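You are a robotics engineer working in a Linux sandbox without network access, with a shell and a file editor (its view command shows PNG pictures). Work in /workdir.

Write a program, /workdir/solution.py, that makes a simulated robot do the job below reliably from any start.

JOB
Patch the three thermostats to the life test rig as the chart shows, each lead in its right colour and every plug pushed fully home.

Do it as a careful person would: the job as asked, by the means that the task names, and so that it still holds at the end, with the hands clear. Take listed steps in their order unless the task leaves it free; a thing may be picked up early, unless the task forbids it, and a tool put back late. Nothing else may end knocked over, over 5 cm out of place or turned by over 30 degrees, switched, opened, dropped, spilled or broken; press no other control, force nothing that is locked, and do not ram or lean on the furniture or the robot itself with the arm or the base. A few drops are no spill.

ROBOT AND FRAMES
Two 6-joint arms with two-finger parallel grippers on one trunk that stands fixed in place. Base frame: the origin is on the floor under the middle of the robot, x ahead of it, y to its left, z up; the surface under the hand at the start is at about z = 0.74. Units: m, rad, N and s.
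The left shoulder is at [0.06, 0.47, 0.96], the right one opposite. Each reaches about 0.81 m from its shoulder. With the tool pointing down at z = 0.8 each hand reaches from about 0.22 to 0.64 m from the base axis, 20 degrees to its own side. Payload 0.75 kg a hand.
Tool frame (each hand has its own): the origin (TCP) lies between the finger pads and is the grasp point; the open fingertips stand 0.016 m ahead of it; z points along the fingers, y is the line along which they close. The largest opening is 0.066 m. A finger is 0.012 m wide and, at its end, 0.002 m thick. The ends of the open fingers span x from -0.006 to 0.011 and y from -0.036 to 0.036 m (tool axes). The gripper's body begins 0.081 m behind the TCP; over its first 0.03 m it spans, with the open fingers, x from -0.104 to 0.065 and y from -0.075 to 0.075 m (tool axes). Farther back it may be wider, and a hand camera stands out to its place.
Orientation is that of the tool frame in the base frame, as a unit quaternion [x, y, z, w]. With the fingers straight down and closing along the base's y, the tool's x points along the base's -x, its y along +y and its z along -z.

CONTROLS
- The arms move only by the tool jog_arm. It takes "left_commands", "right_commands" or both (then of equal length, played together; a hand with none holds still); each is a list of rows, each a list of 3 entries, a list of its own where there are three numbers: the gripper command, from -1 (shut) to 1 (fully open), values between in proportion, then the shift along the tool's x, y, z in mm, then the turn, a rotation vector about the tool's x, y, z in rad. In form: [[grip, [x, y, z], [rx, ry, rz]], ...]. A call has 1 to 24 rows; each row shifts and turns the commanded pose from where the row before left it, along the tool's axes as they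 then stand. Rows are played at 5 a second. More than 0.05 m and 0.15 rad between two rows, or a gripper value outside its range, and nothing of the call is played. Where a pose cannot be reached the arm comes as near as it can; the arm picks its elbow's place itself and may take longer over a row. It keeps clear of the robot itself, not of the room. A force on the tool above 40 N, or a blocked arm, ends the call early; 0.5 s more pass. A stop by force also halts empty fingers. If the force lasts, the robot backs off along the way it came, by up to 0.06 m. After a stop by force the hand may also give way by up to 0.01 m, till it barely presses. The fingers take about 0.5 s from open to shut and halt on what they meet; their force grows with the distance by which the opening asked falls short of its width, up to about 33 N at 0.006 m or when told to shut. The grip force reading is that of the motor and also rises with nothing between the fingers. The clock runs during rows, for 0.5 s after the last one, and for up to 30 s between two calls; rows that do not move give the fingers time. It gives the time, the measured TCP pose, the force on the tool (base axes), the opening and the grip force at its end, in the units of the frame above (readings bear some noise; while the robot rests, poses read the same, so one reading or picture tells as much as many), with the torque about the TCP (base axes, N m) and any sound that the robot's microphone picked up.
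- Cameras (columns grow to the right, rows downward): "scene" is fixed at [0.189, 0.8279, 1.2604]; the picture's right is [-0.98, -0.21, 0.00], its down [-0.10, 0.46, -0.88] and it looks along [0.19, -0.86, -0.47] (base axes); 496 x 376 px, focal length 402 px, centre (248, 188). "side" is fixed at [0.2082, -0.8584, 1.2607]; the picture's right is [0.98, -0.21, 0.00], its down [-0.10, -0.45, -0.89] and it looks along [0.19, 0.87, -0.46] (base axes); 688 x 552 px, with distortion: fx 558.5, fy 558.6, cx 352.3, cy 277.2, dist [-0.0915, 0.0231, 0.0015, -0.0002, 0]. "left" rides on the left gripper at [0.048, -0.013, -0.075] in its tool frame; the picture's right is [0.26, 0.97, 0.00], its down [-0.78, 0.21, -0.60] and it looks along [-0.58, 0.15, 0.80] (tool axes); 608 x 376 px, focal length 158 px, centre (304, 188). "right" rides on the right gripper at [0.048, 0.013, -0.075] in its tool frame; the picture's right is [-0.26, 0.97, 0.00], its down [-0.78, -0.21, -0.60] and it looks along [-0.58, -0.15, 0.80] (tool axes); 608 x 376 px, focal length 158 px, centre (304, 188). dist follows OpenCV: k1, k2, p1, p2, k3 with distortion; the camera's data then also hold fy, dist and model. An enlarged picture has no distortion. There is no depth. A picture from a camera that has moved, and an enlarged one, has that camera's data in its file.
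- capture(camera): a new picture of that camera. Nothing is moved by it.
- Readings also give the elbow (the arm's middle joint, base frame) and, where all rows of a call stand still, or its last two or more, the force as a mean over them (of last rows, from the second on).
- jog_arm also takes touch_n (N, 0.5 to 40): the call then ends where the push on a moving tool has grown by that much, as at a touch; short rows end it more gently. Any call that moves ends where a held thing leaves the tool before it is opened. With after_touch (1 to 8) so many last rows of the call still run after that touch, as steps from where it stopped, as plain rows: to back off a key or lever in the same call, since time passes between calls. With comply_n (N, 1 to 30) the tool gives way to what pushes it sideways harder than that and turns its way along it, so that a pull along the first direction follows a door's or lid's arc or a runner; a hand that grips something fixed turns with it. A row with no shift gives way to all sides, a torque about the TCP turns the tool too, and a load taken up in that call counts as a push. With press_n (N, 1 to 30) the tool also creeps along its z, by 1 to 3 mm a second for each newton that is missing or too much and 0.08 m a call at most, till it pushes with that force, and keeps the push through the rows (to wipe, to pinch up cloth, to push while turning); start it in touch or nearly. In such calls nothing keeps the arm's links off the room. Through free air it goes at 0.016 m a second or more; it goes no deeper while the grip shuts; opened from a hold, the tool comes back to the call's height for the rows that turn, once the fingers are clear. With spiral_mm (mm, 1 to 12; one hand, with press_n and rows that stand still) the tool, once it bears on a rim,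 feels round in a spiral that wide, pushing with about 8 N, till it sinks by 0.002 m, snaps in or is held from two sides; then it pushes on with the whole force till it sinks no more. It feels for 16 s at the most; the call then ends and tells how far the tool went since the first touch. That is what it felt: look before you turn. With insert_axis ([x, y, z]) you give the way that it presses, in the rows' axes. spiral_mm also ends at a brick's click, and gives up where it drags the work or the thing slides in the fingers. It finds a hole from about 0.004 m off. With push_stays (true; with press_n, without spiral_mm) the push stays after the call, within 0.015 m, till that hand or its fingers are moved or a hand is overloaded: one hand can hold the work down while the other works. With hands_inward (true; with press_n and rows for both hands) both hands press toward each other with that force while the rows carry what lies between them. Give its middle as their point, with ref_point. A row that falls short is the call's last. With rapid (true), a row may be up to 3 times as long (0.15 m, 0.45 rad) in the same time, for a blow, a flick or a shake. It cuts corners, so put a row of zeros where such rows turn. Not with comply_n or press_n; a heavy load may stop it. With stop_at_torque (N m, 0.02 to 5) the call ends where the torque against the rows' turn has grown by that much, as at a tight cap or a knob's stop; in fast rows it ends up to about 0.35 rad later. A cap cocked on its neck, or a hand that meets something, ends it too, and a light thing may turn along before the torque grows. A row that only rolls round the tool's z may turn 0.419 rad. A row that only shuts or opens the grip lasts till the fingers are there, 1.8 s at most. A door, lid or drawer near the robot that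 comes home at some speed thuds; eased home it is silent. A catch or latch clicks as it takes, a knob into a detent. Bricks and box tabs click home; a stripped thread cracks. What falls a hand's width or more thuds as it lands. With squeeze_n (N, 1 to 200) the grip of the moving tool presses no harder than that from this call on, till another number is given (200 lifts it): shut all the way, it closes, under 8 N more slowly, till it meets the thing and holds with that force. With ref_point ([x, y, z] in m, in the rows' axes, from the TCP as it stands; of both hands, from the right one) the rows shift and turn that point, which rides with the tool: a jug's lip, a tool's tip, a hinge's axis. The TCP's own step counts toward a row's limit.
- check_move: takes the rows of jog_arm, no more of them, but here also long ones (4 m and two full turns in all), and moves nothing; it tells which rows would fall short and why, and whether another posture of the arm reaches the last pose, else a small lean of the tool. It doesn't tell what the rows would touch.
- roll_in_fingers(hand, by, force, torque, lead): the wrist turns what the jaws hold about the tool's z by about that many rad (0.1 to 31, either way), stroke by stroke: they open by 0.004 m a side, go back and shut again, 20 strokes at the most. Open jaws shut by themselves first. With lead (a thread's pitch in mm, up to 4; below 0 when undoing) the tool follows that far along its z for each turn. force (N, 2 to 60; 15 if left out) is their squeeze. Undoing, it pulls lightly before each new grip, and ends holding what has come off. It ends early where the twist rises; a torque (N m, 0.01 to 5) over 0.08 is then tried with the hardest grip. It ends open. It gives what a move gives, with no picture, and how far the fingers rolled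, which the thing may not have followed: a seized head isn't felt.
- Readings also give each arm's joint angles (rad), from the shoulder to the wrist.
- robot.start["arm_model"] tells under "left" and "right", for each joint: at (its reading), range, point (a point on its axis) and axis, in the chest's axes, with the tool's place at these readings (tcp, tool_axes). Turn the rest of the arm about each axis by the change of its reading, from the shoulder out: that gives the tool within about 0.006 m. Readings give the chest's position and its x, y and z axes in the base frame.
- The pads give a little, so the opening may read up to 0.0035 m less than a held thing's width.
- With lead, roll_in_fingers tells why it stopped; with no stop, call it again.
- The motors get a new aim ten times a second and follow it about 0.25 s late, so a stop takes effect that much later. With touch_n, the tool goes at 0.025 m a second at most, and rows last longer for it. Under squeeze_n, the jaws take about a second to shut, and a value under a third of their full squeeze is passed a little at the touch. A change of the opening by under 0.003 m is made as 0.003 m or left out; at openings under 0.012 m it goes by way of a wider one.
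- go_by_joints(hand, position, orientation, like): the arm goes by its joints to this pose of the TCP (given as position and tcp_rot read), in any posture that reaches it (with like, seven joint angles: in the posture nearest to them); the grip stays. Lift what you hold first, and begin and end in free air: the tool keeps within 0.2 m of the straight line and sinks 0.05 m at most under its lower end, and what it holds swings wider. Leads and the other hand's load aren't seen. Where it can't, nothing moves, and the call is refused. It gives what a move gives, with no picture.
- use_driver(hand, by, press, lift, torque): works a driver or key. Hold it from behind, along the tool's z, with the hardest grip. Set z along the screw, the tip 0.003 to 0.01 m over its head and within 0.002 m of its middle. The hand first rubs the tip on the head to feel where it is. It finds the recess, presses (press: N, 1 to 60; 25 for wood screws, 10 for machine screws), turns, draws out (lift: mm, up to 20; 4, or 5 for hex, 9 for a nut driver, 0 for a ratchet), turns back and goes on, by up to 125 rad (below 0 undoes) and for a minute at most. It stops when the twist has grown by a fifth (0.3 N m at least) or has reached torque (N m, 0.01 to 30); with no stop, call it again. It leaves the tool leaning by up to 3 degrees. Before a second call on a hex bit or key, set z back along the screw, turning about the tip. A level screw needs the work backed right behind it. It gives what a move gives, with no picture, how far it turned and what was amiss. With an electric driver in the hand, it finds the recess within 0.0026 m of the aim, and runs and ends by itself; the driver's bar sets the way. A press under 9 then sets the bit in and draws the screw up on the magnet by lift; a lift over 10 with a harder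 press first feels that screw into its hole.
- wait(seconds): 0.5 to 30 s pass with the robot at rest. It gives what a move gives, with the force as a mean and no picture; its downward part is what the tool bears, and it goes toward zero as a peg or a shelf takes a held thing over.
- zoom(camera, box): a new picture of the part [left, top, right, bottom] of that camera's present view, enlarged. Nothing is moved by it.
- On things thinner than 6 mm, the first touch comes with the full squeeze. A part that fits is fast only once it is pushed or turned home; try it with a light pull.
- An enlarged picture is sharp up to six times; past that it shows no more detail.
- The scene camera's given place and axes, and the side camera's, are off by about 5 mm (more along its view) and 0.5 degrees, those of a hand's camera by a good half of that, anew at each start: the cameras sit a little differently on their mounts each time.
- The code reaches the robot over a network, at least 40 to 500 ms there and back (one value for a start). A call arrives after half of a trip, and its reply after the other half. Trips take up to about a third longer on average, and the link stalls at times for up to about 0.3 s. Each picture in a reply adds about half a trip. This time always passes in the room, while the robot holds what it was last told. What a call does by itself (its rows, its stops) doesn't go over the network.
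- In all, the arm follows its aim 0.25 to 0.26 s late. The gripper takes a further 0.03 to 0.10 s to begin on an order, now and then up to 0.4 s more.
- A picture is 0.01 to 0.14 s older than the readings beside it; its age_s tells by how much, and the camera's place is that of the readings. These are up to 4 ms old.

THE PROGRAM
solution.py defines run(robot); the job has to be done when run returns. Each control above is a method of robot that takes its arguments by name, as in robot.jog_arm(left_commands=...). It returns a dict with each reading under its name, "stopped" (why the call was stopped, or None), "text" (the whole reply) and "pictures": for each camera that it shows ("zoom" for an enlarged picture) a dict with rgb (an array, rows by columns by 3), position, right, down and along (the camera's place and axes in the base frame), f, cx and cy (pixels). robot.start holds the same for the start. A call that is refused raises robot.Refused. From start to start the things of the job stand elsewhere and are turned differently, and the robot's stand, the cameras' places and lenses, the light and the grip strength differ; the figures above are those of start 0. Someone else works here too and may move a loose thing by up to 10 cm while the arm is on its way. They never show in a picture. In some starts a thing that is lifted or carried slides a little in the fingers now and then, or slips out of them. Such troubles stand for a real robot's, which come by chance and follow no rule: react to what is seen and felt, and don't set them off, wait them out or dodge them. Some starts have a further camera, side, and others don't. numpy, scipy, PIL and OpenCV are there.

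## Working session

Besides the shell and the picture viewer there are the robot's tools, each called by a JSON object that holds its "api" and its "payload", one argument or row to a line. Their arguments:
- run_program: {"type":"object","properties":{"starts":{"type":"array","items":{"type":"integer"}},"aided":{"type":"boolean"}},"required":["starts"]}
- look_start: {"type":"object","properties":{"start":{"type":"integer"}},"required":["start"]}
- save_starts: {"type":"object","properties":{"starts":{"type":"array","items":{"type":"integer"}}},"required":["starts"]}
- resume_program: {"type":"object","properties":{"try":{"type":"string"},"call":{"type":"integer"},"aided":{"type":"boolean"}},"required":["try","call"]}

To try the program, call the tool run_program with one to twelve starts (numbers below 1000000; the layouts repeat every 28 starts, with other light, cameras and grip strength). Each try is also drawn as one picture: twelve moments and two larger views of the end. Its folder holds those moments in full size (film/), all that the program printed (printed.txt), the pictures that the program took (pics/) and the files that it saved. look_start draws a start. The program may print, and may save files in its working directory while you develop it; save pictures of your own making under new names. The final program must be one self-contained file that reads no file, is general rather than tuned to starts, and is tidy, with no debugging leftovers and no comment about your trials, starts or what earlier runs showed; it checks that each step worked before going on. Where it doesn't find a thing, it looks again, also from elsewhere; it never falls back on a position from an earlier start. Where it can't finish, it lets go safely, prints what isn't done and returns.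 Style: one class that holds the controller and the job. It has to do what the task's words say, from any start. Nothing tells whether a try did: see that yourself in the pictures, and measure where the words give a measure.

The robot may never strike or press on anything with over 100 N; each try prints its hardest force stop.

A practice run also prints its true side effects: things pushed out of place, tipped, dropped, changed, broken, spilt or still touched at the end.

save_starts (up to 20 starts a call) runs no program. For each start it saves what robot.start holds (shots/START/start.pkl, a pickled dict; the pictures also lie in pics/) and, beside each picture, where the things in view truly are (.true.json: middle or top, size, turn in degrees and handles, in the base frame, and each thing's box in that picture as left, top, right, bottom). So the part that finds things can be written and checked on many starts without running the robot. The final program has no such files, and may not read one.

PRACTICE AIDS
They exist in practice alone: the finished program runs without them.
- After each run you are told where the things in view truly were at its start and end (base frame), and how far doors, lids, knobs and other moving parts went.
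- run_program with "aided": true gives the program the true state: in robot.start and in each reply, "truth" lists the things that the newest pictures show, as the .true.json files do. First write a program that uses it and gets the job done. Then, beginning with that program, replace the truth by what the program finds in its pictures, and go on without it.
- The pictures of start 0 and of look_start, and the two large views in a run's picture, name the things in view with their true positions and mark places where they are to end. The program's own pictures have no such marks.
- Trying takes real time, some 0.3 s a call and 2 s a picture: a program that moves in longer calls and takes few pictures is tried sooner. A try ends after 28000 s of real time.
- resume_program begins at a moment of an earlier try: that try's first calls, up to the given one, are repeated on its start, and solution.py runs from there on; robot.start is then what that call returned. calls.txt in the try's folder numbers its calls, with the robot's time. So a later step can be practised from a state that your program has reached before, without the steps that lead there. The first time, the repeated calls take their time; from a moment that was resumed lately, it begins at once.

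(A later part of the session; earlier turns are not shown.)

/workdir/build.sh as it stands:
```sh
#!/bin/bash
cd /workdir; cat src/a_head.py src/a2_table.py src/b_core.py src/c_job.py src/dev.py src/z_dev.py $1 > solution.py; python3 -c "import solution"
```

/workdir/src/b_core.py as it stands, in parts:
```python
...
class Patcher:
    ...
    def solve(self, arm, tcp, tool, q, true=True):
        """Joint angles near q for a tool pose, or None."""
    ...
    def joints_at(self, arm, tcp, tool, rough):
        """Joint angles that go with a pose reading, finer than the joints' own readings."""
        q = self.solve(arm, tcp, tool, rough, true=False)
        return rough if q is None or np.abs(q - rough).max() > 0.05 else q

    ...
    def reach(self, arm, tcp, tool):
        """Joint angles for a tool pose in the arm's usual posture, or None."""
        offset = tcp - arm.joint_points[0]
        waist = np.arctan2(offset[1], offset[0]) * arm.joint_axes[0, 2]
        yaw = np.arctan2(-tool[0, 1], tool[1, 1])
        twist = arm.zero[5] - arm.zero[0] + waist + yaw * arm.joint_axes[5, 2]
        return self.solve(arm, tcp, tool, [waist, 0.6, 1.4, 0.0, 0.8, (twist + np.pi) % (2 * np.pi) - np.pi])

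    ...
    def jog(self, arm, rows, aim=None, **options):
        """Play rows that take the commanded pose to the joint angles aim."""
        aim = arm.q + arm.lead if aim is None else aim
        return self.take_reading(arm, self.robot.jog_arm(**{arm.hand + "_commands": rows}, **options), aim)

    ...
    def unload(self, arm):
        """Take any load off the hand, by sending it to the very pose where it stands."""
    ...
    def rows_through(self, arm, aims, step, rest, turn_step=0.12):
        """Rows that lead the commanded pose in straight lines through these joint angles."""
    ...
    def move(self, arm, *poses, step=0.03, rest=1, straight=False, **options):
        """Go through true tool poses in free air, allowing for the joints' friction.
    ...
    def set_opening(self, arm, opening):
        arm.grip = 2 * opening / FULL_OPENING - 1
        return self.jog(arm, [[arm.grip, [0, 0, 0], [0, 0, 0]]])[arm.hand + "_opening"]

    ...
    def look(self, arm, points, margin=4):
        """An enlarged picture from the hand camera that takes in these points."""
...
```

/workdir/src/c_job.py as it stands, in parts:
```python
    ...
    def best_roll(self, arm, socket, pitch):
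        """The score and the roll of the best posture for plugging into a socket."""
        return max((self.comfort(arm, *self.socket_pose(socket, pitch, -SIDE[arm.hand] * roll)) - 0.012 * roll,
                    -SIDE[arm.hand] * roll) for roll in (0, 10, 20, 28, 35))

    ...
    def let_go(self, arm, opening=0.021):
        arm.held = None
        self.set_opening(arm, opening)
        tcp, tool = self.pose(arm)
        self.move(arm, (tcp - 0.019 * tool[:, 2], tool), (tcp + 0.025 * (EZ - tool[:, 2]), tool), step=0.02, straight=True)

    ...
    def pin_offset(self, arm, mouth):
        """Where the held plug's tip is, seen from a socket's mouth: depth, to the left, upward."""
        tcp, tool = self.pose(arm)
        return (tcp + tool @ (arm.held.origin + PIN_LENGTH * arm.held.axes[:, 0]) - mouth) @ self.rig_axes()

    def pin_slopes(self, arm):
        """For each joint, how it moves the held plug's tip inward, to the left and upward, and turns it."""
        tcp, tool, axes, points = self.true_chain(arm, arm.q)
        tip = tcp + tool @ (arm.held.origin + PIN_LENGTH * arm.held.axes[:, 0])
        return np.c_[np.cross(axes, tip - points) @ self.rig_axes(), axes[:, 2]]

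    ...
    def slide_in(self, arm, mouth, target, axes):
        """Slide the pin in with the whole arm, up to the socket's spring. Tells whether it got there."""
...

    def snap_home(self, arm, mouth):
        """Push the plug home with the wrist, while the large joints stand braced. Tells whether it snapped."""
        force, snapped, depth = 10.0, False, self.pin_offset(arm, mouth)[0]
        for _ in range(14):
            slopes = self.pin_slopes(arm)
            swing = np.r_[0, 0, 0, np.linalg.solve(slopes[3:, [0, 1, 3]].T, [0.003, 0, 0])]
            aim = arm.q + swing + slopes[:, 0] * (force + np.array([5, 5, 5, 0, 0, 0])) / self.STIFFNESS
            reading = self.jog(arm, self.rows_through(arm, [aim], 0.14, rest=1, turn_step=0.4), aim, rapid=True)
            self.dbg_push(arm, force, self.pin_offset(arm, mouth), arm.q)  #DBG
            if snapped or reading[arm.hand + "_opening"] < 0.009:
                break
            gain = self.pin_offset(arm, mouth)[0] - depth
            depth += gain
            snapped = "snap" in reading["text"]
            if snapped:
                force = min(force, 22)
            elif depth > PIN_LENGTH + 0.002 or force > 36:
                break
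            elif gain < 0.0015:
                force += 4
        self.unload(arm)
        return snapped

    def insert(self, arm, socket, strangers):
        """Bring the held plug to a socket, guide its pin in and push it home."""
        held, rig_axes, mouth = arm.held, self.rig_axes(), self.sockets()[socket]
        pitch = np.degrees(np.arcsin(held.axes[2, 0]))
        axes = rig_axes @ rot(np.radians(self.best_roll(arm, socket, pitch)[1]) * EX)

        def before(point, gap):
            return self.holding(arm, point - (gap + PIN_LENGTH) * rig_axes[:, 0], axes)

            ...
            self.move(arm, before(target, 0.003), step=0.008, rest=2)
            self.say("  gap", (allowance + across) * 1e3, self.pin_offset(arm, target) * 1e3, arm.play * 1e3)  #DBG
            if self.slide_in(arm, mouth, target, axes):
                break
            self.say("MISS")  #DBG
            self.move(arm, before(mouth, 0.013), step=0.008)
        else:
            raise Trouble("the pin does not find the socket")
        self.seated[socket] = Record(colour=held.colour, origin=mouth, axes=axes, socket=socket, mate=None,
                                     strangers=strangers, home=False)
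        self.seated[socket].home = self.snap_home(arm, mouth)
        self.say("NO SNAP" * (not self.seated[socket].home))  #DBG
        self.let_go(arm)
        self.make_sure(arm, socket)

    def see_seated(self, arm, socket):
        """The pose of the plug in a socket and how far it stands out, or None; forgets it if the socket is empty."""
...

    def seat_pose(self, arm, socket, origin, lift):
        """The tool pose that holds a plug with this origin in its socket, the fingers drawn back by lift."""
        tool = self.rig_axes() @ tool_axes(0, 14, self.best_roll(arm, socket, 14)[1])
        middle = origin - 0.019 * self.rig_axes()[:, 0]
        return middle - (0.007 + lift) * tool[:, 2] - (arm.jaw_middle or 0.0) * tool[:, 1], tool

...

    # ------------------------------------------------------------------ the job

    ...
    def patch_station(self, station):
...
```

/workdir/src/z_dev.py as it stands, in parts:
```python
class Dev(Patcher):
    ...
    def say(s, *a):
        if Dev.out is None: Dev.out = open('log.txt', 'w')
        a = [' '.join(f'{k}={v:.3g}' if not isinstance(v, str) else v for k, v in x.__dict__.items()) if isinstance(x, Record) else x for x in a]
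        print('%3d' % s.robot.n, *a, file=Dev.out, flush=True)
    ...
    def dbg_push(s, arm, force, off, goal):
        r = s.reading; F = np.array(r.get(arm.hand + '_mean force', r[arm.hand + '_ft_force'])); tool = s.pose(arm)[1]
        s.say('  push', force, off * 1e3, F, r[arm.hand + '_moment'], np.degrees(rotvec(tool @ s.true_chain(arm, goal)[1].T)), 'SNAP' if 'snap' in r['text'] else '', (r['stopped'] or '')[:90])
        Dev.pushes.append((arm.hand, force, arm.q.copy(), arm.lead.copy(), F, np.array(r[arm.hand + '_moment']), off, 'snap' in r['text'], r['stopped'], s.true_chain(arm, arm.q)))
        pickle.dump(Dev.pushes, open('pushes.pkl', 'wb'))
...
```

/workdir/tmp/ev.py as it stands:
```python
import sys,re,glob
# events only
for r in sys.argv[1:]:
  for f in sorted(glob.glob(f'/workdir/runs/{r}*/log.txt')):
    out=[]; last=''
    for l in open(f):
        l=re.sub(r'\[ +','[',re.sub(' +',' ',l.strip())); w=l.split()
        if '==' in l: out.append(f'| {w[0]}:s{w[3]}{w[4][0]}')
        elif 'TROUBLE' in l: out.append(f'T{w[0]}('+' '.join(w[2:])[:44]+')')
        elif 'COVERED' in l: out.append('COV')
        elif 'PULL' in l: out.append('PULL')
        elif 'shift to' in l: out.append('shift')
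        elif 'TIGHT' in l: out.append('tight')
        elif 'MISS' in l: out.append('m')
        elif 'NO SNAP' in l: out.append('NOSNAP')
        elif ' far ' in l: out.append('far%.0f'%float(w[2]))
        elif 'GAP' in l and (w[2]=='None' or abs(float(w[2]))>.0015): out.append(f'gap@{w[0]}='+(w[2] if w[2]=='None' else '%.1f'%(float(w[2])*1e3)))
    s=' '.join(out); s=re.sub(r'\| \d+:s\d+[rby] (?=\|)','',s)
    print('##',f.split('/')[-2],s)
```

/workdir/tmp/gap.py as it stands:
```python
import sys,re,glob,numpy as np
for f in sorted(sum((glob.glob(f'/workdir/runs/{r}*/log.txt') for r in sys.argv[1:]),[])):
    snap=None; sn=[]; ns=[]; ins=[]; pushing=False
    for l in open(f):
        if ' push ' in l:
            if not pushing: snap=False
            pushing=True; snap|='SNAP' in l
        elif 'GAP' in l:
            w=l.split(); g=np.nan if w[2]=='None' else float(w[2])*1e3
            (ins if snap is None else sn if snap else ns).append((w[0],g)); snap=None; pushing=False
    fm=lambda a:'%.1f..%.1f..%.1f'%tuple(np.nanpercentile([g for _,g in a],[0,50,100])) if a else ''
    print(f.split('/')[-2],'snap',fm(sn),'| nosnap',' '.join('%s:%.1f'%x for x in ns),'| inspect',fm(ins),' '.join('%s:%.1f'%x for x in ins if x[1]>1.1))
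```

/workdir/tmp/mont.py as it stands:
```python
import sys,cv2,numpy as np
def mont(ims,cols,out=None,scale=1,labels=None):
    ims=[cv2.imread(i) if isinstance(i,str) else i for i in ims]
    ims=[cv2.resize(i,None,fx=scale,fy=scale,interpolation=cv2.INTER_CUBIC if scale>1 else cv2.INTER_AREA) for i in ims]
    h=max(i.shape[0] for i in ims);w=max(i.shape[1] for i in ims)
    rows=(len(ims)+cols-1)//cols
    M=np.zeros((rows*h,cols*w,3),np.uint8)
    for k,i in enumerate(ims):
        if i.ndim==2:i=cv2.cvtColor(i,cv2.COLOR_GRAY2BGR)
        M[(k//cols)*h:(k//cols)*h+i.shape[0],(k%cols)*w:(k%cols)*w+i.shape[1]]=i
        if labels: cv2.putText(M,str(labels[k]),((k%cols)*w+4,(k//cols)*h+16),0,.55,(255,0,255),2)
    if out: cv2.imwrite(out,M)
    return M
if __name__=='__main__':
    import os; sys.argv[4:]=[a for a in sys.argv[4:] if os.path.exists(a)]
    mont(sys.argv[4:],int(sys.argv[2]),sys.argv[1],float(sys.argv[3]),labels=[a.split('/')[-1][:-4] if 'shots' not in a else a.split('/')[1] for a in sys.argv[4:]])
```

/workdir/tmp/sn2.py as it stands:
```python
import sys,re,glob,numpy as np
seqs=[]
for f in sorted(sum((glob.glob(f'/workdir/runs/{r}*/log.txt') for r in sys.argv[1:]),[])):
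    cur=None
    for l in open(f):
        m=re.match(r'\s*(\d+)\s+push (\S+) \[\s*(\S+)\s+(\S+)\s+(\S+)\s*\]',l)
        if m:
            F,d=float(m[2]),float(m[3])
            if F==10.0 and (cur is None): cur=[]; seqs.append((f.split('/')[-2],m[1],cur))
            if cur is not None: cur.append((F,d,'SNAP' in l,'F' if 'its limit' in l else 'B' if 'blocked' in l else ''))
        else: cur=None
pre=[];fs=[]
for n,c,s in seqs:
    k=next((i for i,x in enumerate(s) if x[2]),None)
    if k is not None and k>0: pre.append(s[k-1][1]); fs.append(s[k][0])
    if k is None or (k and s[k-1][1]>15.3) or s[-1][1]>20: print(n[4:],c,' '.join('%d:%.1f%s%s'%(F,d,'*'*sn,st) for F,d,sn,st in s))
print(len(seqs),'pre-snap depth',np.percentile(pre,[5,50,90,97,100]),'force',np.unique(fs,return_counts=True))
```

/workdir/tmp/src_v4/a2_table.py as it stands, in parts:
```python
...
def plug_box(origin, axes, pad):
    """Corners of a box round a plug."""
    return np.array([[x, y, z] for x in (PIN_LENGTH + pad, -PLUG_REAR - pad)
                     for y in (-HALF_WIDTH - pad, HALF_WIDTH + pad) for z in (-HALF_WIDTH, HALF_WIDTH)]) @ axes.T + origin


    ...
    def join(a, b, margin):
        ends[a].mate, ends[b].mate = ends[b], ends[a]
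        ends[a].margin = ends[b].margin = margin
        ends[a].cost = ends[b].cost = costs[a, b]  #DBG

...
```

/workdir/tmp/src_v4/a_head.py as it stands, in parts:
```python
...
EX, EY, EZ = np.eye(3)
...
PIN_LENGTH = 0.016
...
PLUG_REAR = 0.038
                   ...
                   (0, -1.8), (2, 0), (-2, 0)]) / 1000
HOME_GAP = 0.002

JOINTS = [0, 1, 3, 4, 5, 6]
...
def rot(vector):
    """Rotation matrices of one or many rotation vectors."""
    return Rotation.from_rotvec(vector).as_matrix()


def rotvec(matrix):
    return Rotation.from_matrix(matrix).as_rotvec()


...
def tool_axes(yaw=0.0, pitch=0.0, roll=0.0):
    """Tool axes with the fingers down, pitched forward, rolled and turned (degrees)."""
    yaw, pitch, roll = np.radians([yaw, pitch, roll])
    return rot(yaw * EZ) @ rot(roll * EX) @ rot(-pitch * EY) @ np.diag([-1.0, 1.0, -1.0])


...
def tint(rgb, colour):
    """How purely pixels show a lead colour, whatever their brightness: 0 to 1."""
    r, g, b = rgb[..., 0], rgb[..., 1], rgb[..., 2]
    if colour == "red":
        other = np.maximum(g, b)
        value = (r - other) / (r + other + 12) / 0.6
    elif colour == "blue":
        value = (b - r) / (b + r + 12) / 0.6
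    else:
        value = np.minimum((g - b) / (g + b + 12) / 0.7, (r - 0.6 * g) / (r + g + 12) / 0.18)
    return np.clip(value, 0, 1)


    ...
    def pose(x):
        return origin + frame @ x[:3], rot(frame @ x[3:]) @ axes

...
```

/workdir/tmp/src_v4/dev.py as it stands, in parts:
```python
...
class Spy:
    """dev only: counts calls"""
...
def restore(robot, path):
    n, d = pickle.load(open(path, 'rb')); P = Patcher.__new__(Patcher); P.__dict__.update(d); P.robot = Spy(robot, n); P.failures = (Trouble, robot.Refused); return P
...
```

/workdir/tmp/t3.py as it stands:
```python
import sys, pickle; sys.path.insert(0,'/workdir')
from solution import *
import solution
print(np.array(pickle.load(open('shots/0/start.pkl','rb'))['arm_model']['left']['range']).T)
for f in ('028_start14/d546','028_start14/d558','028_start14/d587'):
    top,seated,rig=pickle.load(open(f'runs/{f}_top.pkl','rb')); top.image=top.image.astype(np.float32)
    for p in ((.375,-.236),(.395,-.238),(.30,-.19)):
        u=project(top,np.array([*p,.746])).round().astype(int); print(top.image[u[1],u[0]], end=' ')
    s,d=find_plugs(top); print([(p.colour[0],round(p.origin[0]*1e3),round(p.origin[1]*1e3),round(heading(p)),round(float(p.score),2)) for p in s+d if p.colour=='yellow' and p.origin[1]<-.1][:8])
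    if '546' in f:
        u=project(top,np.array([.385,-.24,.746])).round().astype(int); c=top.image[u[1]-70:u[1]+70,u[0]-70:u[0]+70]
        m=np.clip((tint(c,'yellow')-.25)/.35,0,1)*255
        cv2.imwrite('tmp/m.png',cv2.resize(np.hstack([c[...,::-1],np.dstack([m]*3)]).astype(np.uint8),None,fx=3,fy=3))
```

View /workdir/tmp/m.png

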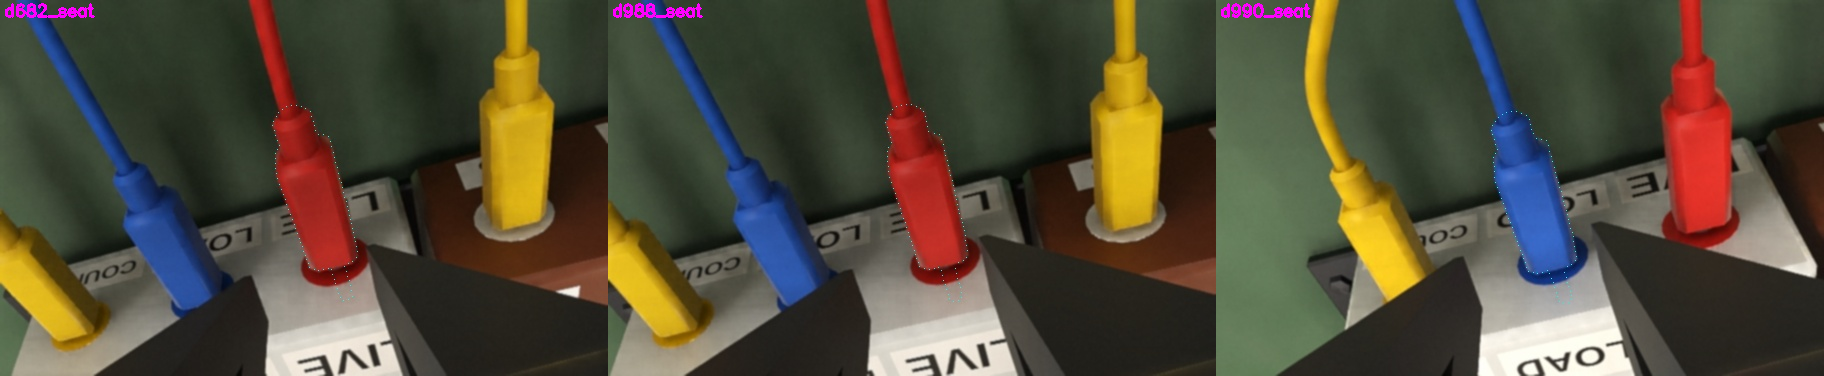

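```bash
cd /workdir && grep -n "BOOT\|def plug_outline" -A0 src/a_head.py | head; sed -n '/^def plug_outline/,/^def fit_plug/p' src/a_head.py | head -30; python3 - <<'EOF'
p='src/c_job.py'; s=open(p).read()
old=s[s.index("    def snap_home(self"):s.index("    def insert(self")]
new='''    def snap_home(self, arm, mouth, slip=0.0005):
        """Push the plug home with the wrist, while the large joints stand braced. Tells whether it snapped.

        The push is given up once the fingers have gone farther than the plug can by slip.
        """
        force, snapped, depth = 10.0, False, self.pin_offset(arm, mouth)[0]
        for _ in range(14):
            slopes = self.pin_slopes(arm)
            swing = np.r_[0, 0, 0, np.linalg.solve(slopes[3:, [0, 1, 3]].T, [0.003, 0, 0])]
            aim = arm.q + swing + slopes[:, 0] * (force + np.array([5, 5, 5, 0, 0, 0])) / self.STIFFNESS
            reading = self.jog(arm, self.rows_through(arm, [aim], 0.14, rest=1, turn_step=0.4), aim, rapid=True)
            self.dbg_push(arm, force, self.pin_offset(arm, mouth), arm.q)  #DBG
            if snapped or reading[arm.hand + "_opening"] < 0.004:
                break
            gain = self.pin_offset(arm, mouth)[0] - depth
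            depth += gain
            snapped = "snap" in reading["text"]
            if snapped:
                force = min(force, 22)
            elif depth > PIN_LENGTH + slip or force > 28:
                break
            elif gain < 0.0015:
                force += 4
        self.unload(arm)
        return snapped

'''
s=s.replace(old,new)
old=s[s.index("    def seat_pose(self"):s.index("    # ------------------------------------------------------------------ the job")]
new='''    def seat_pose(self, arm, socket, origin, lift, back=0.019):
        """The tool pose that holds a plug with this origin in its socket, the fingers drawn back by lift."""
        tool = self.rig_axes() @ tool_axes(0, 14, self.best_roll(arm, socket, 14)[1])
        middle = origin - back * self.rig_axes()[:, 0]
        return middle - (0.008 + lift) * tool[:, 2] - (arm.jaw_middle or 0.0) * tool[:, 1], tool

    def push_again(self, arm, socket, fit, by_boot):
        """Take a fresh grip on a plug that stands out of its socket, and push it home.

        Held by its boot, it cannot slide through the fingers, since they bear on its body from behind.
        """
        rig_axes, plug = self.rig_axes(), self.seated[socket]
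        self.set_opening(arm, 0.022)
        for lift in (0.04, 0.018, 0):
            self.move(arm, self.seat_pose(arm, socket, fit.origin, lift, PLUG_REAR + 0.001 if by_boot else 0.019), step=0.012)
        tcp, tool = self.pose(arm)
        self.say("regrip", (tcp - fit.origin) * 1e3)  #DBG
        axes = np.array([rig_axes[:, 0], tool[:, 1], np.cross(rig_axes[:, 0], tool[:, 1])]).T
        arm.held = Record(colour=plug.colour, origin=(fit.origin - tcp) @ tool, axes=tool_axes(0, 14).T,
                          free_roll=0.01, grip=Record(pitch=14), home=None)
        try:
            opening = self.set_opening(arm, 0)
            self.say("opening", opening)  #DBG
            if 0.004 < opening < 0.0172:
                mouth = fit.origin + fit.gap * rig_axes[:, 0]
                if fit.gap > 0.0065:
                    self.slide_in(arm, mouth, mouth, rot(rotvec(axes)))
                plug.snapped |= self.snap_home(arm, mouth, 0.008 if by_boot else 0.002)
        finally:
            self.let_go(arm)

    def make_sure(self, arm, socket):
        """Look at the plug in a socket, and push it again unless it has snapped in and stands flush."""
        plug = self.seated[socket]
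        for attempt in range(5):
            fit = self.see_seated(arm, socket)
            self.say("GAP", fit and fit.gap)  #DBG
            if fit:
                plug.home = (plug.snapped or plug.pushes > 1) and fit.gap < HOME_GAP + 0.0001 * plug.pushes
            if plug.home or attempt == 4:
                break
            if fit:
                plug.pushes += 1
                self.push_again(arm, socket, fit, by_boot=fit.gap < 0.0065 and plug.pushes % 3 > 0)
            else:
                tcp, tool = self.seat_pose(arm, socket, plug.origin, 0.05)
                self.move(arm, (tcp + 0.015 * (-1) ** attempt * EY, tool), rest=2)

'''
s=s.replace(old,new)
s=s.replace('''        self.seated[socket] = Record(colour=held.colour, origin=mouth, axes=axes, socket=socket, mate=None,
                                     strangers=strangers, home=False)
        self.seated[socket].home = self.snap_home(arm, mouth)
        self.say("NO SNAP" * (not self.seated[socket].home))  #DBG
''','''        self.seated[socket] = plug = Record(colour=held.colour, origin=mouth, axes=axes, socket=socket, mate=None,
                                            strangers=strangers, snapped=False, home=False, pushes=0)
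        plug.home = plug.snapped = self.snap_home(arm, mouth)
        self.say("NO SNAP" * (not plug.home))  #DBG
''')
open(p,'w').write(s)
p='src/a_head.py'; s=open(p).read()
s=s.replace("HOME_GAP = 0.002","HOME_GAP = 0.0012")
s=s.replace('''        value = np.minimum((g - b) / (g + b + 12) / 0.7, (r - 0.6 * g) / (r + g + 12) / 0.18)
''','''        glare = 1 + 0.6 * np.clip((np.minimum(r, g) - 205) / 35, 0, 1)
        value = np.minimum(glare * (g - b) / (g + b + 12) / 0.7, (r - 0.6 * g) / (r + g + 12) / 0.18)
''')
open(p,'w').write(s)
EOF
cat > src/x7.py <<'EOF'

def run(robot):
    P = restore(robot, '/workdir/runs/028_start12/cp_689.pkl' if os.path.exists('/workdir/runs/028_start12/cp_689.pkl') else sorted(__import__('glob').glob('/workdir/runs/028_start12/cp_68*.pkl'))[0]); P.__class__ = Dev
    h = 'right'; arm = P.arms[h]
    arm.q = P.joints_at(arm, np.array(robot.start[h + "_position"]), Rotation.from_quat(robot.start[h + "_tcp_rot"]).as_matrix(), np.array(robot.start[h + "_joint angles"])[JOINTS])
    P.reading = robot.start; P.unload(arm); arm.grip = 2 * .021 / .066 - 1; arm.held = None
    P.move(arm, P.seat_pose(arm, 15, P.seated[15].origin, 0.055), rest=2)
    P.seated[15].__dict__.update(snapped=False, home=False, pushes=0)
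    so = P.snap_home
    def snap(*a):
        cv2.imwrite('x%d.jpg' % P.robot.n, P.look(arm, plug_box(P.seated[15].origin, np.eye(3), 0.012)).image[..., ::-1]); return so(*a)
    P.snap_home = snap
    P.make_sure(arm, 15)
    for k in (16, 14):
        P.seated[k].__dict__.update(snapped=False, home=False, pushes=0)
        P.move(arm, P.seat_pose(arm, k, P.seated[k].origin, 0.055), rest=2) if k in P.seated else 0
        P.push_again(arm, k, P.see_seated(arm, k), True); P.say('GAP', P.see_seated(arm, k).gap)
EOF
./build.sh src/x7.py; ls runs/028_start12/cp_6*; sed -n 633,636p runs/028_start12/calls.txt; python3 tmp/t3.py | tail -3 | cut -c60-200
```

```text
135:def plug_outline(view, origin, axes, spacing=3.0):
def plug_outline(view, origin, axes, spacing=3.0):
    """Points on a plug's silhouette (plug frame), their picture normals, and which are pin."""
    pixels = [project(view, part @ axes.T + origin).astype(np.float32) for part in PLUG_PARTS]
    hulls = [cv2.convexHull(part, returnPoints=False)[:, 0] for part in pixels]
    points, normals, is_pin = [], [], []
    for k, (part, flat, hull) in enumerate(zip(PLUG_PARTS, pixels, hulls)):
        ahead = np.roll(hull, -1)
        sides = flat[ahead] - flat[hull]
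        ends = np.r_[0, np.cumsum(norm(sides))]
        for along in np.arange(spacing / 2, min(ends[-1], 2000), spacing):
            side = np.searchsorted(ends, along) - 1
            length = ends[side + 1] - ends[side]
            t = (along - ends[side]) / length
            pixel = flat[hull[side]] + t * sides[side]
            normal = sides[side, ::-1] * [1, -1] / length
            normal *= np.sign((pixel - flat.mean(0)) @ normal)
            outside = tuple(map(float, pixel + normal))
            if all(cv2.pointPolygonTest(pixels[o][hulls[o]], outside, True) < -1
                   for o in range(3) if o != k):
                points.append(part[hull[side]] * (1 - t) + part[ahead[side]] * t)
                normals.append(normal)
                is_pin.append(k == 2)
    return np.array(points), np.array(normals), np.array(is_pin, bool)


def plug_edges(view, pixels, normals, is_pin, colour, reach):
    """Distance along each normal to the plug's edge, where one was found, and where another lead hides it."""
    steps = np.arange(-reach - 3, reach + 3.01, 0.5)
    lines = pixels[:, None] + normals[:, None] * steps[None, :, None]
    rgb = sample(view.image, lines)
runs/028_start12/cp_688.pkl
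633 748.2 s go_by_joints
634 749.3 s jog_arm
635 750.9 s jog_arm
636 751.0 s zoom
0 103.00] [('y', 407, -248, -36, 0.87), ('y', 386, -248, -34, 0.82)]
0  98.00] [('y', 406, -248, -36, 0.85), ('y', 386, -247, -32, 0.8), ('y', 254, -193, -78, 0.12), ('y', 254, -162, 78, 0.12)]
05.00] [('y', 391, -246, -28, 0.89), ('y', 410, -238, -36, 0.87), ('y', 385, -248, -106, 0.2), ('y', 393, -220, 74, 0.2), ('y', 253, -189, -8
```

{"api": "resume_program", "payload": {
  "try": "028_start12",
  "call": 635
}}

```text
start 12: the program ran to its end; ended at 822 s after 72 calls; force stops 12, the hardest at 42 N; side effects: none; picture: runs/029_start12/film.png
truly, at the start (base frame, m): red test lead middle [0.289, 0.185, 0.743]; red test plug middle [0.388, 0.198, 0.746], turned -94.0 degrees; red test plug middle [0.386, 0.16, 0.746], turned -94.0 degrees; blue test lead middle [0.425, 0.264, 0.743]; blue test plug middle [0.523, 0.24, 0.746], turned -115.0 degrees; blue test plug middle [0.507, 0.206, 0.746], turned -115.0 degrees; yellow test lead middle [0.375, 0.108, 0.743]; yellow test plug middle [0.474, 0.123, 0.746], turned -93.0 degrees; yellow test plug middle [0.473, 0.085, 0.746], turned -93.0 degrees; red test lead middle [0.387, -0.023, 0.743]; red test plug middle [0.488, -0.03, 0.746], turned -106.0 degrees; red test plug middle [0.477, -0.067, 0.746], turned -106.0 degrees; blue test lead middle [0.39, -0.09, 0.743]; blue test plug middle [0.487, -0.116, 0.746], turned -116.0 degrees; blue test plug middle [0.47, -0.15, 0.746], turned -116.0 degrees; yellow test lead middle [0.331, 0.035, 0.743]
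truly, at the end (base frame, m): red test lead middle [0.46, 0.236, 0.762]; red test plug middle [0.554, 0.294, 0.776], turned -90.0 degrees; red test plug middle [0.554, 0.178, 0.776], turned -90.0 degrees; blue test lead middle [0.46, 0.2, 0.76]; blue test plug middle [0.554, 0.258, 0.776], turned -90.0 degrees; blue test plug middle [0.554, 0.142, 0.776], turned -90.0 degrees; yellow test lead middle [0.46, 0.163, 0.761]; yellow test plug middle [0.554, 0.222, 0.776], turned -90.0 degrees; yellow test plug middle [0.554, 0.106, 0.776], turned -90.0 degrees; red test lead middle [0.387, -0.023, 0.743]; red test plug middle [0.488, -0.03, 0.746], turned -106.0 degrees; red test plug middle [0.477, -0.067, 0.746], turned -106.0 degrees; blue test lead middle [0.39, -0.09, 0.743]; blue test plug middle [0.487, -0.116, 0.746], turned -116.0 degrees; blue test plug middle [0.47, -0.15, 0.746], turned -116.0 degrees; yellow test lead middle [0.331, 0.035, 0.743]
[ WARN:0@764.659] global loadsave.cpp:1063 imwrite_ Unsupported depth image for selected encoder is fallbacked to CV_8U.
```

```bash
cd /workdir && grep -v "far\|seat" runs/029_start12/log.txt | sed 's/  */ /g; s/\[ /[/g; s/\[0.00 0.00 0.00\]//; s/stopped in row . (right hand): the//' | cut -c1-115; python3 tmp/mont.py tmp/m.png 3 0.9 runs/029_start12/x*.jpg
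```

```text
691 GAP 0.005405708830436284
695 regrip [-40.38 2.01 9.27]
696 opening 0.0064
698 push 10.0 [11.25 -1.17 0.49] [-23.20 -2.70 -1.10] [0.34, -0.18, -0.08]  
699 push 14.0 [11.29 -1.43 0.54] [-24.60 -2.30 -2.80] [0.28, 0.0, -0.23]  
700 push 18.0 [13.84 -1.19 1.82] [-22.50 -1.10 -1.70] [-0.02, 0.64, -0.19]  
701 push 18.0 [14.09 -1.27 2.10] [-26.20 -1.50 -0.90] [0.07, 0.54, -0.12]  
702 push 22.0 [14.44 -1.39 2.25] [-24.20 1.70 0.50] [0.04, 0.79, -0.22]  
703 push 26.0 [14.55 -1.86 2.49] [-29.20 0.20 0.10] [0.07, 0.86, -0.26]  
704 push 30.0 [14.67 -2.09 2.65] [-33.40 -0.80 -1.00] [0.12, 0.95, -0.26]  
708 GAP 0.003976881052411074
712 regrip [-38.64 1.40 10.37]
713 opening 0.0063
715 push 10.0 [13.15 -0.58 0.65] [-9.00 1.30 0.20] [-0.02, 0.56, -0.08]  
716 push 14.0 [13.99 -0.71 0.76] [-15.40 -0.40 1.30] [-0.01, 0.62, -0.06]  
717 push 18.0 [14.26 -0.73 1.49] [-18.30 1.40 -0.50] [0.0, 0.74, -0.11]  
718 push 22.0 [14.68 -1.00 1.52] [-21.30 1.00 -1.50] [0.04, 0.81, -0.18]  
719 push 26.0 [15.51 -0.85 1.61] [-25.40 2.20 -1.20] [-0.15, 0.84, -0.23]  
720 push 30.0 [16.04 -0.89 1.82] [-31.20 0.30 -0.70] [-0.03, 1.0, -0.17]  
724 GAP 0.001216029276421
730 regrip [-42.01 1.24 5.75]
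731 opening 0.0063
733 push 10.0 [16.66 -0.10 -0.03] [-15.90 -1.30 1.80] [0.07, 0.63, 0.02]  
734 push 14.0 [16.69 -0.24 0.00] [-19.80 -0.80 2.40] [0.05, 0.66, -0.05]  
735 push 18.0 [16.84 -0.25 0.07] [-23.90 -0.90 2.50] [0.02, 0.79, -0.14]  
736 push 22.0 [16.91 -0.46 0.14] [-32.00 -2.20 2.30] [0.2, 0.35, -0.04]  
737 push 26.0 [16.96 -0.58 0.32] [-37.60 -2.60 1.20] [0.27, 0.27, -0.17]  
738 push 30.0 [16.65 -0.35 0.21] [1.20 0.70 2.80] [0.0, -0.03, -0.03]   force on the tool passed its limit at 42 N 
742 GAP -0.00033404716601552644
748 regrip [-41.82 -0.08 7.19]
749 opening 0.0064
751 push 10.0 [15.86 -0.03 0.06] [-18.20 -1.40 -1.90] [0.09, 0.33, -0.05]  
752 push 14.0 [15.96 -0.03 0.06] [-28.80 -4.30 -1.70] [0.32, -0.06, -0.11]  
753 push 18.0 [16.09 -0.05 0.20] [-30.10 -3.60 -0.90] [0.19, 0.39, -0.21]  
754 push 22.0 [16.00 0.04 0.11] [-34.90 -2.40 -0.30] [-0.05, 0.43, -0.07]  
755 push 26.0 [16.10 0.02 0.12] [-35.30 -2.50 -0.30] [-0.01, 0.57, -0.18]  
756 push 30.0 [16.35 -0.09 0.18] [-31.50 1.00 0.10] [0.09, 1.03, -0.21]  
760 GAP 0.00016412805919984415
```

View /workdir/tmp/m.png

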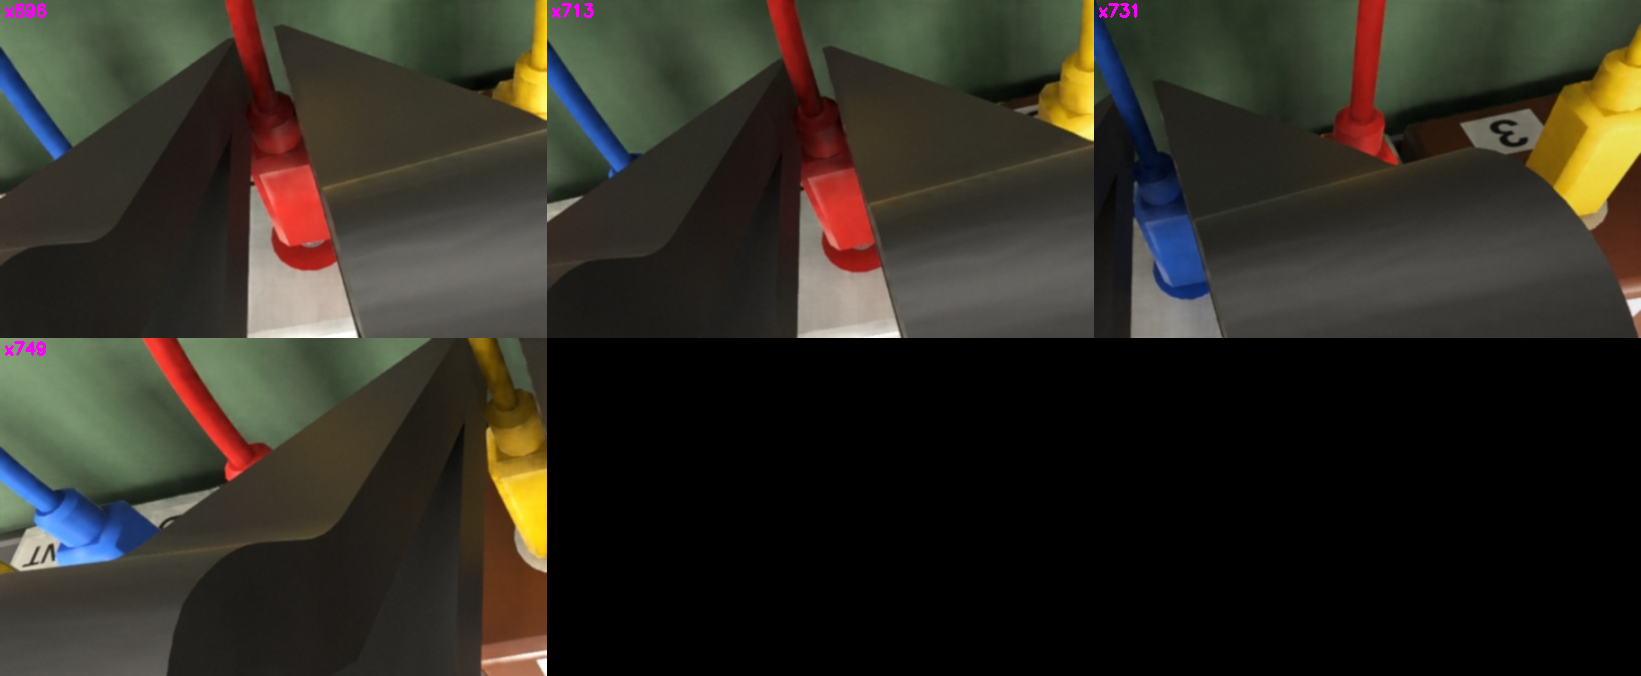

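```bash
cd /workdir && python3 - <<'EOF'
p='src/c_job.py'; s=open(p).read()
s=s.replace('''            reading = self.jog(arm, self.rows_through(arm, [aim], 0.14, rest=1, turn_step=0.4), aim, rapid=True)
''','''            aims = [aim + slopes[:, 1:3] @ side / self.STIFFNESS for side in WIGGLE if force > 16 and not snapped]
            reading = self.jog(arm, self.rows_through(arm, aims + [aim], 0.14, rest=1, turn_step=0.4), aim, rapid=True)
''')
s=s.replace("(plug.snapped or plug.pushes > 1) and fit.gap < HOME_GAP + 0.0001 * plug.pushes","(plug.snapped or plug.pushes > 3) and fit.gap < HOME_GAP + 0.0002 * plug.pushes * plug.snapped")
open(p,'w').write(s)
p='src/a_head.py'; s=open(p).read()
s=s.replace("HOME_GAP = 0.0012\n","""HOME_GAP = 0.0012
# Side forces (N, to the left and upward) that wiggle a pin which binds in its socket.
WIGGLE = np.array([(0, 0), (4, -9), (4, -9), (-4, 9), (-4, 9), (-3, -7), (-3, -7), (3, 5)])
""")
open(p,'w').write(s)
EOF
cat > src/x7.py <<'EOF'

def run(robot):
    P = restore(robot, '/workdir/runs/028_start12/cp_688.pkl'); P.__class__ = Dev
    h = 'right'; arm = P.arms[h]
    arm.q = P.joints_at(arm, np.array(robot.start[h + "_position"]), Rotation.from_quat(robot.start[h + "_tcp_rot"]).as_matrix(), np.array(robot.start[h + "_joint angles"])[JOINTS])
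    P.reading = robot.start; P.unload(arm); arm.grip = 2 * .021 / .066 - 1; arm.held = None
    P.move(arm, P.seat_pose(arm, 15, P.seated[15].origin, 0.055), rest=2)
    P.seated[15].__dict__.update(snapped=False, home=False, pushes=0)
    P.make_sure(arm, 15)
    P.patch_station(1)
EOF
./build.sh src/x7.py; sed -i 's/if k is None or (k and/if "-a" in sys.argv or k is None or (k and/' tmp/sn2.py; python3 tmp/sn2.py 028_start12 -a | tail -7
```

```text
start12 711 10:11.6 14:12.5 18:12.6F 22:13.2B 26:17.0*B 22:17.4F
start12 749 10:12.3 14:16.7* 14:16.9
start12 785 10:14.0 10:15.7* 10:16.2
start12 835 10:12.1 10:12.3 14:12.7 18:13.9B 22:16.1*B 22:16.7B
start12 899 10:11.7 14:12.7F 18:13.2F 22:17.4*B 22:17.6F
start12 943 10:13.2 10:13.3 14:13.4 18:14.1 22:15.6*B 22:18.0
24 pre-snap depth [12.1625 14.165  15.905  16.527  16.86  ] force (array([10., 14., 18., 22., 26., 30.]), array([1, 1, 3, 6, 4, 1]))
```

{"api": "resume_program", "payload": {
  "try": "028_start12",
  "call": 635
}}

```text
start 12: the program ran to its end; ended at 1108 s after 290 calls; force stops 4, the hardest at 40 N; side effects: none; picture: runs/030_start12/film.png
truly, at the start (base frame, m): red test lead middle [0.289, 0.185, 0.743]; red test plug middle [0.388, 0.198, 0.746], turned -94.0 degrees; red test plug middle [0.386, 0.16, 0.746], turned -94.0 degrees; blue test lead middle [0.425, 0.264, 0.743]; blue test plug middle [0.523, 0.24, 0.746], turned -115.0 degrees; blue test plug middle [0.507, 0.206, 0.746], turned -115.0 degrees; yellow test lead middle [0.375, 0.108, 0.743]; yellow test plug middle [0.474, 0.123, 0.746], turned -93.0 degrees; yellow test plug middle [0.473, 0.085, 0.746], turned -93.0 degrees; red test lead middle [0.387, -0.023, 0.743]; red test plug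 middle [0.488, -0.03, 0.746], turned -106.0 degrees; red test plug middle [0.477, -0.067, 0.746], turned -106.0 degrees; blue test lead middle [0.39, -0.09, 0.743]; blue test plug middle [0.487, -0.116, 0.746], turned -116.0 degrees; blue test plug middle [0.47, -0.15, 0.746], turned -116.0 degrees; yellow test lead middle [0.331, 0.035, 0.743]
truly, at the end (base frame, m): red test lead middle [0.46, 0.236, 0.762]; red test plug middle [0.554, 0.294, 0.776], turned -90.0 degrees; red test plug middle [0.554, 0.178, 0.776], turned -90.0 degrees; blue test lead middle [0.46, 0.2, 0.76]; blue test plug middle [0.554, 0.258, 0.776], turned -90.0 degrees; blue test plug middle [0.554, 0.142, 0.776], turned -90.0 degrees; yellow test lead middle [0.46, 0.163, 0.761]; yellow test plug middle [0.554, 0.222, 0.776], turned -90.0 degrees; yellow test plug middle [0.554, 0.106, 0.776], turned -90.0 degrees; red test lead middle [0.461, -0.017, 0.76]; red test plug middle [0.554, 0.044, 0.776], turned -89.0 degrees; red test plug middle [0.554, -0.072, 0.776], turned -90.0 degrees; blue test lead middle [0.457, -0.067, 0.765]; blue test plug middle [0.554, -0.028, 0.776], turned -90.0 degrees; blue test plug middle [0.554, -0.108, 0.776], turned -90.0 degrees; yellow test lead middle [0.471, -0.048, 0.765]
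```

```bash
cd /workdir && python3 tmp/sn2.py 030 -a; python3 tmp/gap.py 030; python3 tmp/ev.py 030
```

```text
start12 697 10:11.3 14:11.3 18:15.7 18:19.8* 18:20.0
start12 734 10:12.6 10:14.5 10:14.8 14:15.6* 14:16.5
start12 786 10:11.0 14:11.7 18:12.4F 22:14.9F 22:15.7*B 22:16.5B
start12 831 10:12.1 14:12.9 18:14.7B 18:16.5*B 18:17.7
start12 871 10:11.5 14:11.7F 18:13.6F 18:16.0B 18:18.8* 18:18.9
start12 930 10:12.2 10:13.1 14:15.5 14:16.2* 14:16.5
start12 970 10:12.6 10:12.4 14:12.7 18:16.7* 18:16.9
7 pre-snap depth [13.259  14.92   15.824  15.9752 16.04  ] force (array([14., 18., 22.]), array([2, 4, 1]))
030_start12 snap -0.3..0.0..0.6 | nosnap  | inspect 5.4..5.4..5.4 691:5.4
## 030_start12 gap@691=5.4 far13 | 748:s7y m m m m | 801:s6r far18 tight far11 | 846:s9r tight | 886:s8b COV PULL | 944:s10b m
```

```bash
cd /workdir && sed -i 's/for side in WIGGLE if force > 16 and/for side in WIGGLE if force > 12 and/' src/c_job.py && cat > src/x7.py <<'EOF'

def run(robot):
    P = Dev(Spy(robot)); arm = P.arms['left']; seen = set()
    for pitch in (0, 16):
      for y in (0.0, 0.1, 0.2, 0.3, 0.4, 0.5):
        row = []
        for x in (0.22, 0.25, 0.28, 0.31, 0.34):
            tool = tool_axes(0, pitch); tcp = np.array([x, y, 0.765]); q = P.reach(arm, tcp, tool)
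            if q is None: row.append('  none   '); continue
            rows = P.rows_through(arm, [q], 0.1, 0, 0.4)
            t = robot.check_move(left_commands=rows)['text']
            ok = 'short' not in t or 'no row' in t.lower()
            if len(seen) < 3 and ok not in seen: seen.add(ok); print(t[:330])
            row.append('%s%.2f/%.1f' % ('+' if ok else 'X', q[2], q[4]))
        print(pitch, y, ' '.join(row))
    P.move(arm, (np.array([.30, .21, .80]), tool_axes(0, 10)))
    try: P.move(arm, (np.array([.21, .23, .80]), tool_axes(0, 10)), step=0.01)
    except Trouble as e: print(e)
    print(P.reading['text'][-500:])
EOF
./build.sh src/x7.py
```

```text
(no output)
```

{"api": "run_program", "payload": {
  "starts": [16]
}}

```text
start 16: the program ran to its end; ended at 26 s after 62 calls; force stops 0; side effects: none; picture: runs/031_start16/film.png
truly, at the start (base frame, m): red test lead middle [0.289, 0.303, 0.743]; red test plug middle [0.389, 0.309, 0.746], turned -98.0 degrees; red test plug middle [0.384, 0.271, 0.746], turned -98.0 degrees; blue test lead middle [0.268, 0.176, 0.743]; blue test plug middle [0.365, 0.204, 0.746], turned -85.0 degrees; blue test plug middle [0.368, 0.166, 0.746], turned -85.0 degrees; yellow test lead middle [0.316, 0.081, 0.743]; yellow test plug middle [0.406, 0.126, 0.746], turned -74.0 degrees; yellow test plug middle [0.416, 0.089, 0.746], turned -74.0 degrees; red test lead middle [0.358, -0.016, 0.744]; red test plug middle [0.457, -0.035, 0.746], turned -113.0 degrees; red test plug middle [0.441, -0.068, 0.746], turned -108.0 degrees; blue test lead middle [0.359, -0.135, 0.743]; blue test plug middle [0.458, -0.123, 0.746], turned -94.0 degrees; blue test plug middle [0.456, -0.161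, 0.746], turned -94.0 degrees; yellow test lead middle [0.342, 0.017, 0.743]
truly, at the end (base frame, m): red test lead middle [0.289, 0.303, 0.743]; red test plug middle [0.389, 0.309, 0.746], turned -98.0 degrees; red test plug middle [0.384, 0.271, 0.746], turned -98.0 degrees; blue test lead middle [0.268, 0.176, 0.743]; blue test plug middle [0.365, 0.204, 0.746], turned -85.0 degrees; blue test plug middle [0.368, 0.166, 0.746], turned -85.0 degrees; yellow test lead middle [0.316, 0.081, 0.743]; yellow test plug middle [0.406, 0.126, 0.746], turned -74.0 degrees; yellow test plug middle [0.416, 0.089, 0.746], turned -74.0 degrees; red test lead middle [0.358, -0.016, 0.744]; red test plug middle [0.457, -0.035, 0.746], turned -113.0 degrees; red test plug middle [0.441, -0.068, 0.746], turned -108.0 degrees; blue test lead middle [0.359, -0.135, 0.743]; blue test plug middle [0.458, -0.123, 0.746], turned -94.0 degrees; blue test plug middle [0.456, -0.161, 0.746], turned -94.0 degrees; yellow test lead middle [0.342, 0.017, 0.743]
every row is in reach
0 0.0 +1.42/1.0 +1.35/1.0 +1.28/1.0 +1.19/1.1 +1.08/1.1
0 0.1 +1.88/0.7 +1.82/0.8 +1.76/0.8 +1.68/0.8 +1.59/0.9
0 0.2 +2.25/0.5 +2.18/0.6 +2.11/0.6 +2.03/0.7 +1.94/0.7
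0 0.3 +2.55/0.4 +2.47/0.4 +2.38/0.5 +2.29/0.5 +2.19/0.6
0 0.4 +2.75/0.3 +2.66/0.3 +2.56/0.4 +2.45/0.4 +2.34/0.5
left hand would fall short: row 6 (row 6: the arm would meet the robot's body; short by 0.063 m and 0.0 rad; no clear posture reaches the last pose from here; it does with the tool turned by [-0.192, 0.192, 0.0] rad about the base axes)
0 0.5 X2.79/0.3 +2.69/0.3 +2.59/0.4 +2.48/0.4 +2.37/0.5
16 0.0 X1.50/0.9 X1.46/0.9 +1.41/0.9 +1.34/0.9 +1.27/0.9
16 0.1 X1.96/0.6 X1.92/0.6 +1.87/0.6 +1.81/0.7 +1.74/0.7
16 0.2 X2.34/0.4 X2.29/0.4 +2.24/0.4 +2.17/0.4 +2.10/0.5
16 0.3 X2.66/0.3 X2.60/0.3 +2.53/0.3 +2.45/0.3 +2.37/0.3
16 0.4 X2.92/0.2 X2.83/0.1 +2.74/0.1 +2.64/0.1 +2.54/0.1
16 0.5 X2.98/0.2 X2.88/-0.1 X2.78/-0.1 X2.67/0.0 +2.57/0.1
t_elbow: [0.106, 0.374, 1.247]
right_position: [0.3886, -0.2377, 1.0249]
right_tcp_rot: [-0.002, 1.0, -0.006, -0.01]
right_ft_force: [0.2, -0.2, -0.4]
right_moment: [0.03, -0.06, -0.01]
right_opening: 0.0659
right_finger_force: 0.0
right_joint angles: [0.614, 0.164, 0.0, 1.478, 0.002, 1.522, 0.611]
right_elbow: [0.1481, -0.4082, 1.2462]
left joints allow a turn about the tool's z of: [0.0, 0.0]
chest position: [-0.0, 0.0001, 0.9601]
chest axes: [[1.0, 0.0, 0.0], [0.0, 1.0, 0.0], [0.0, 0.0, 1.0]]
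```

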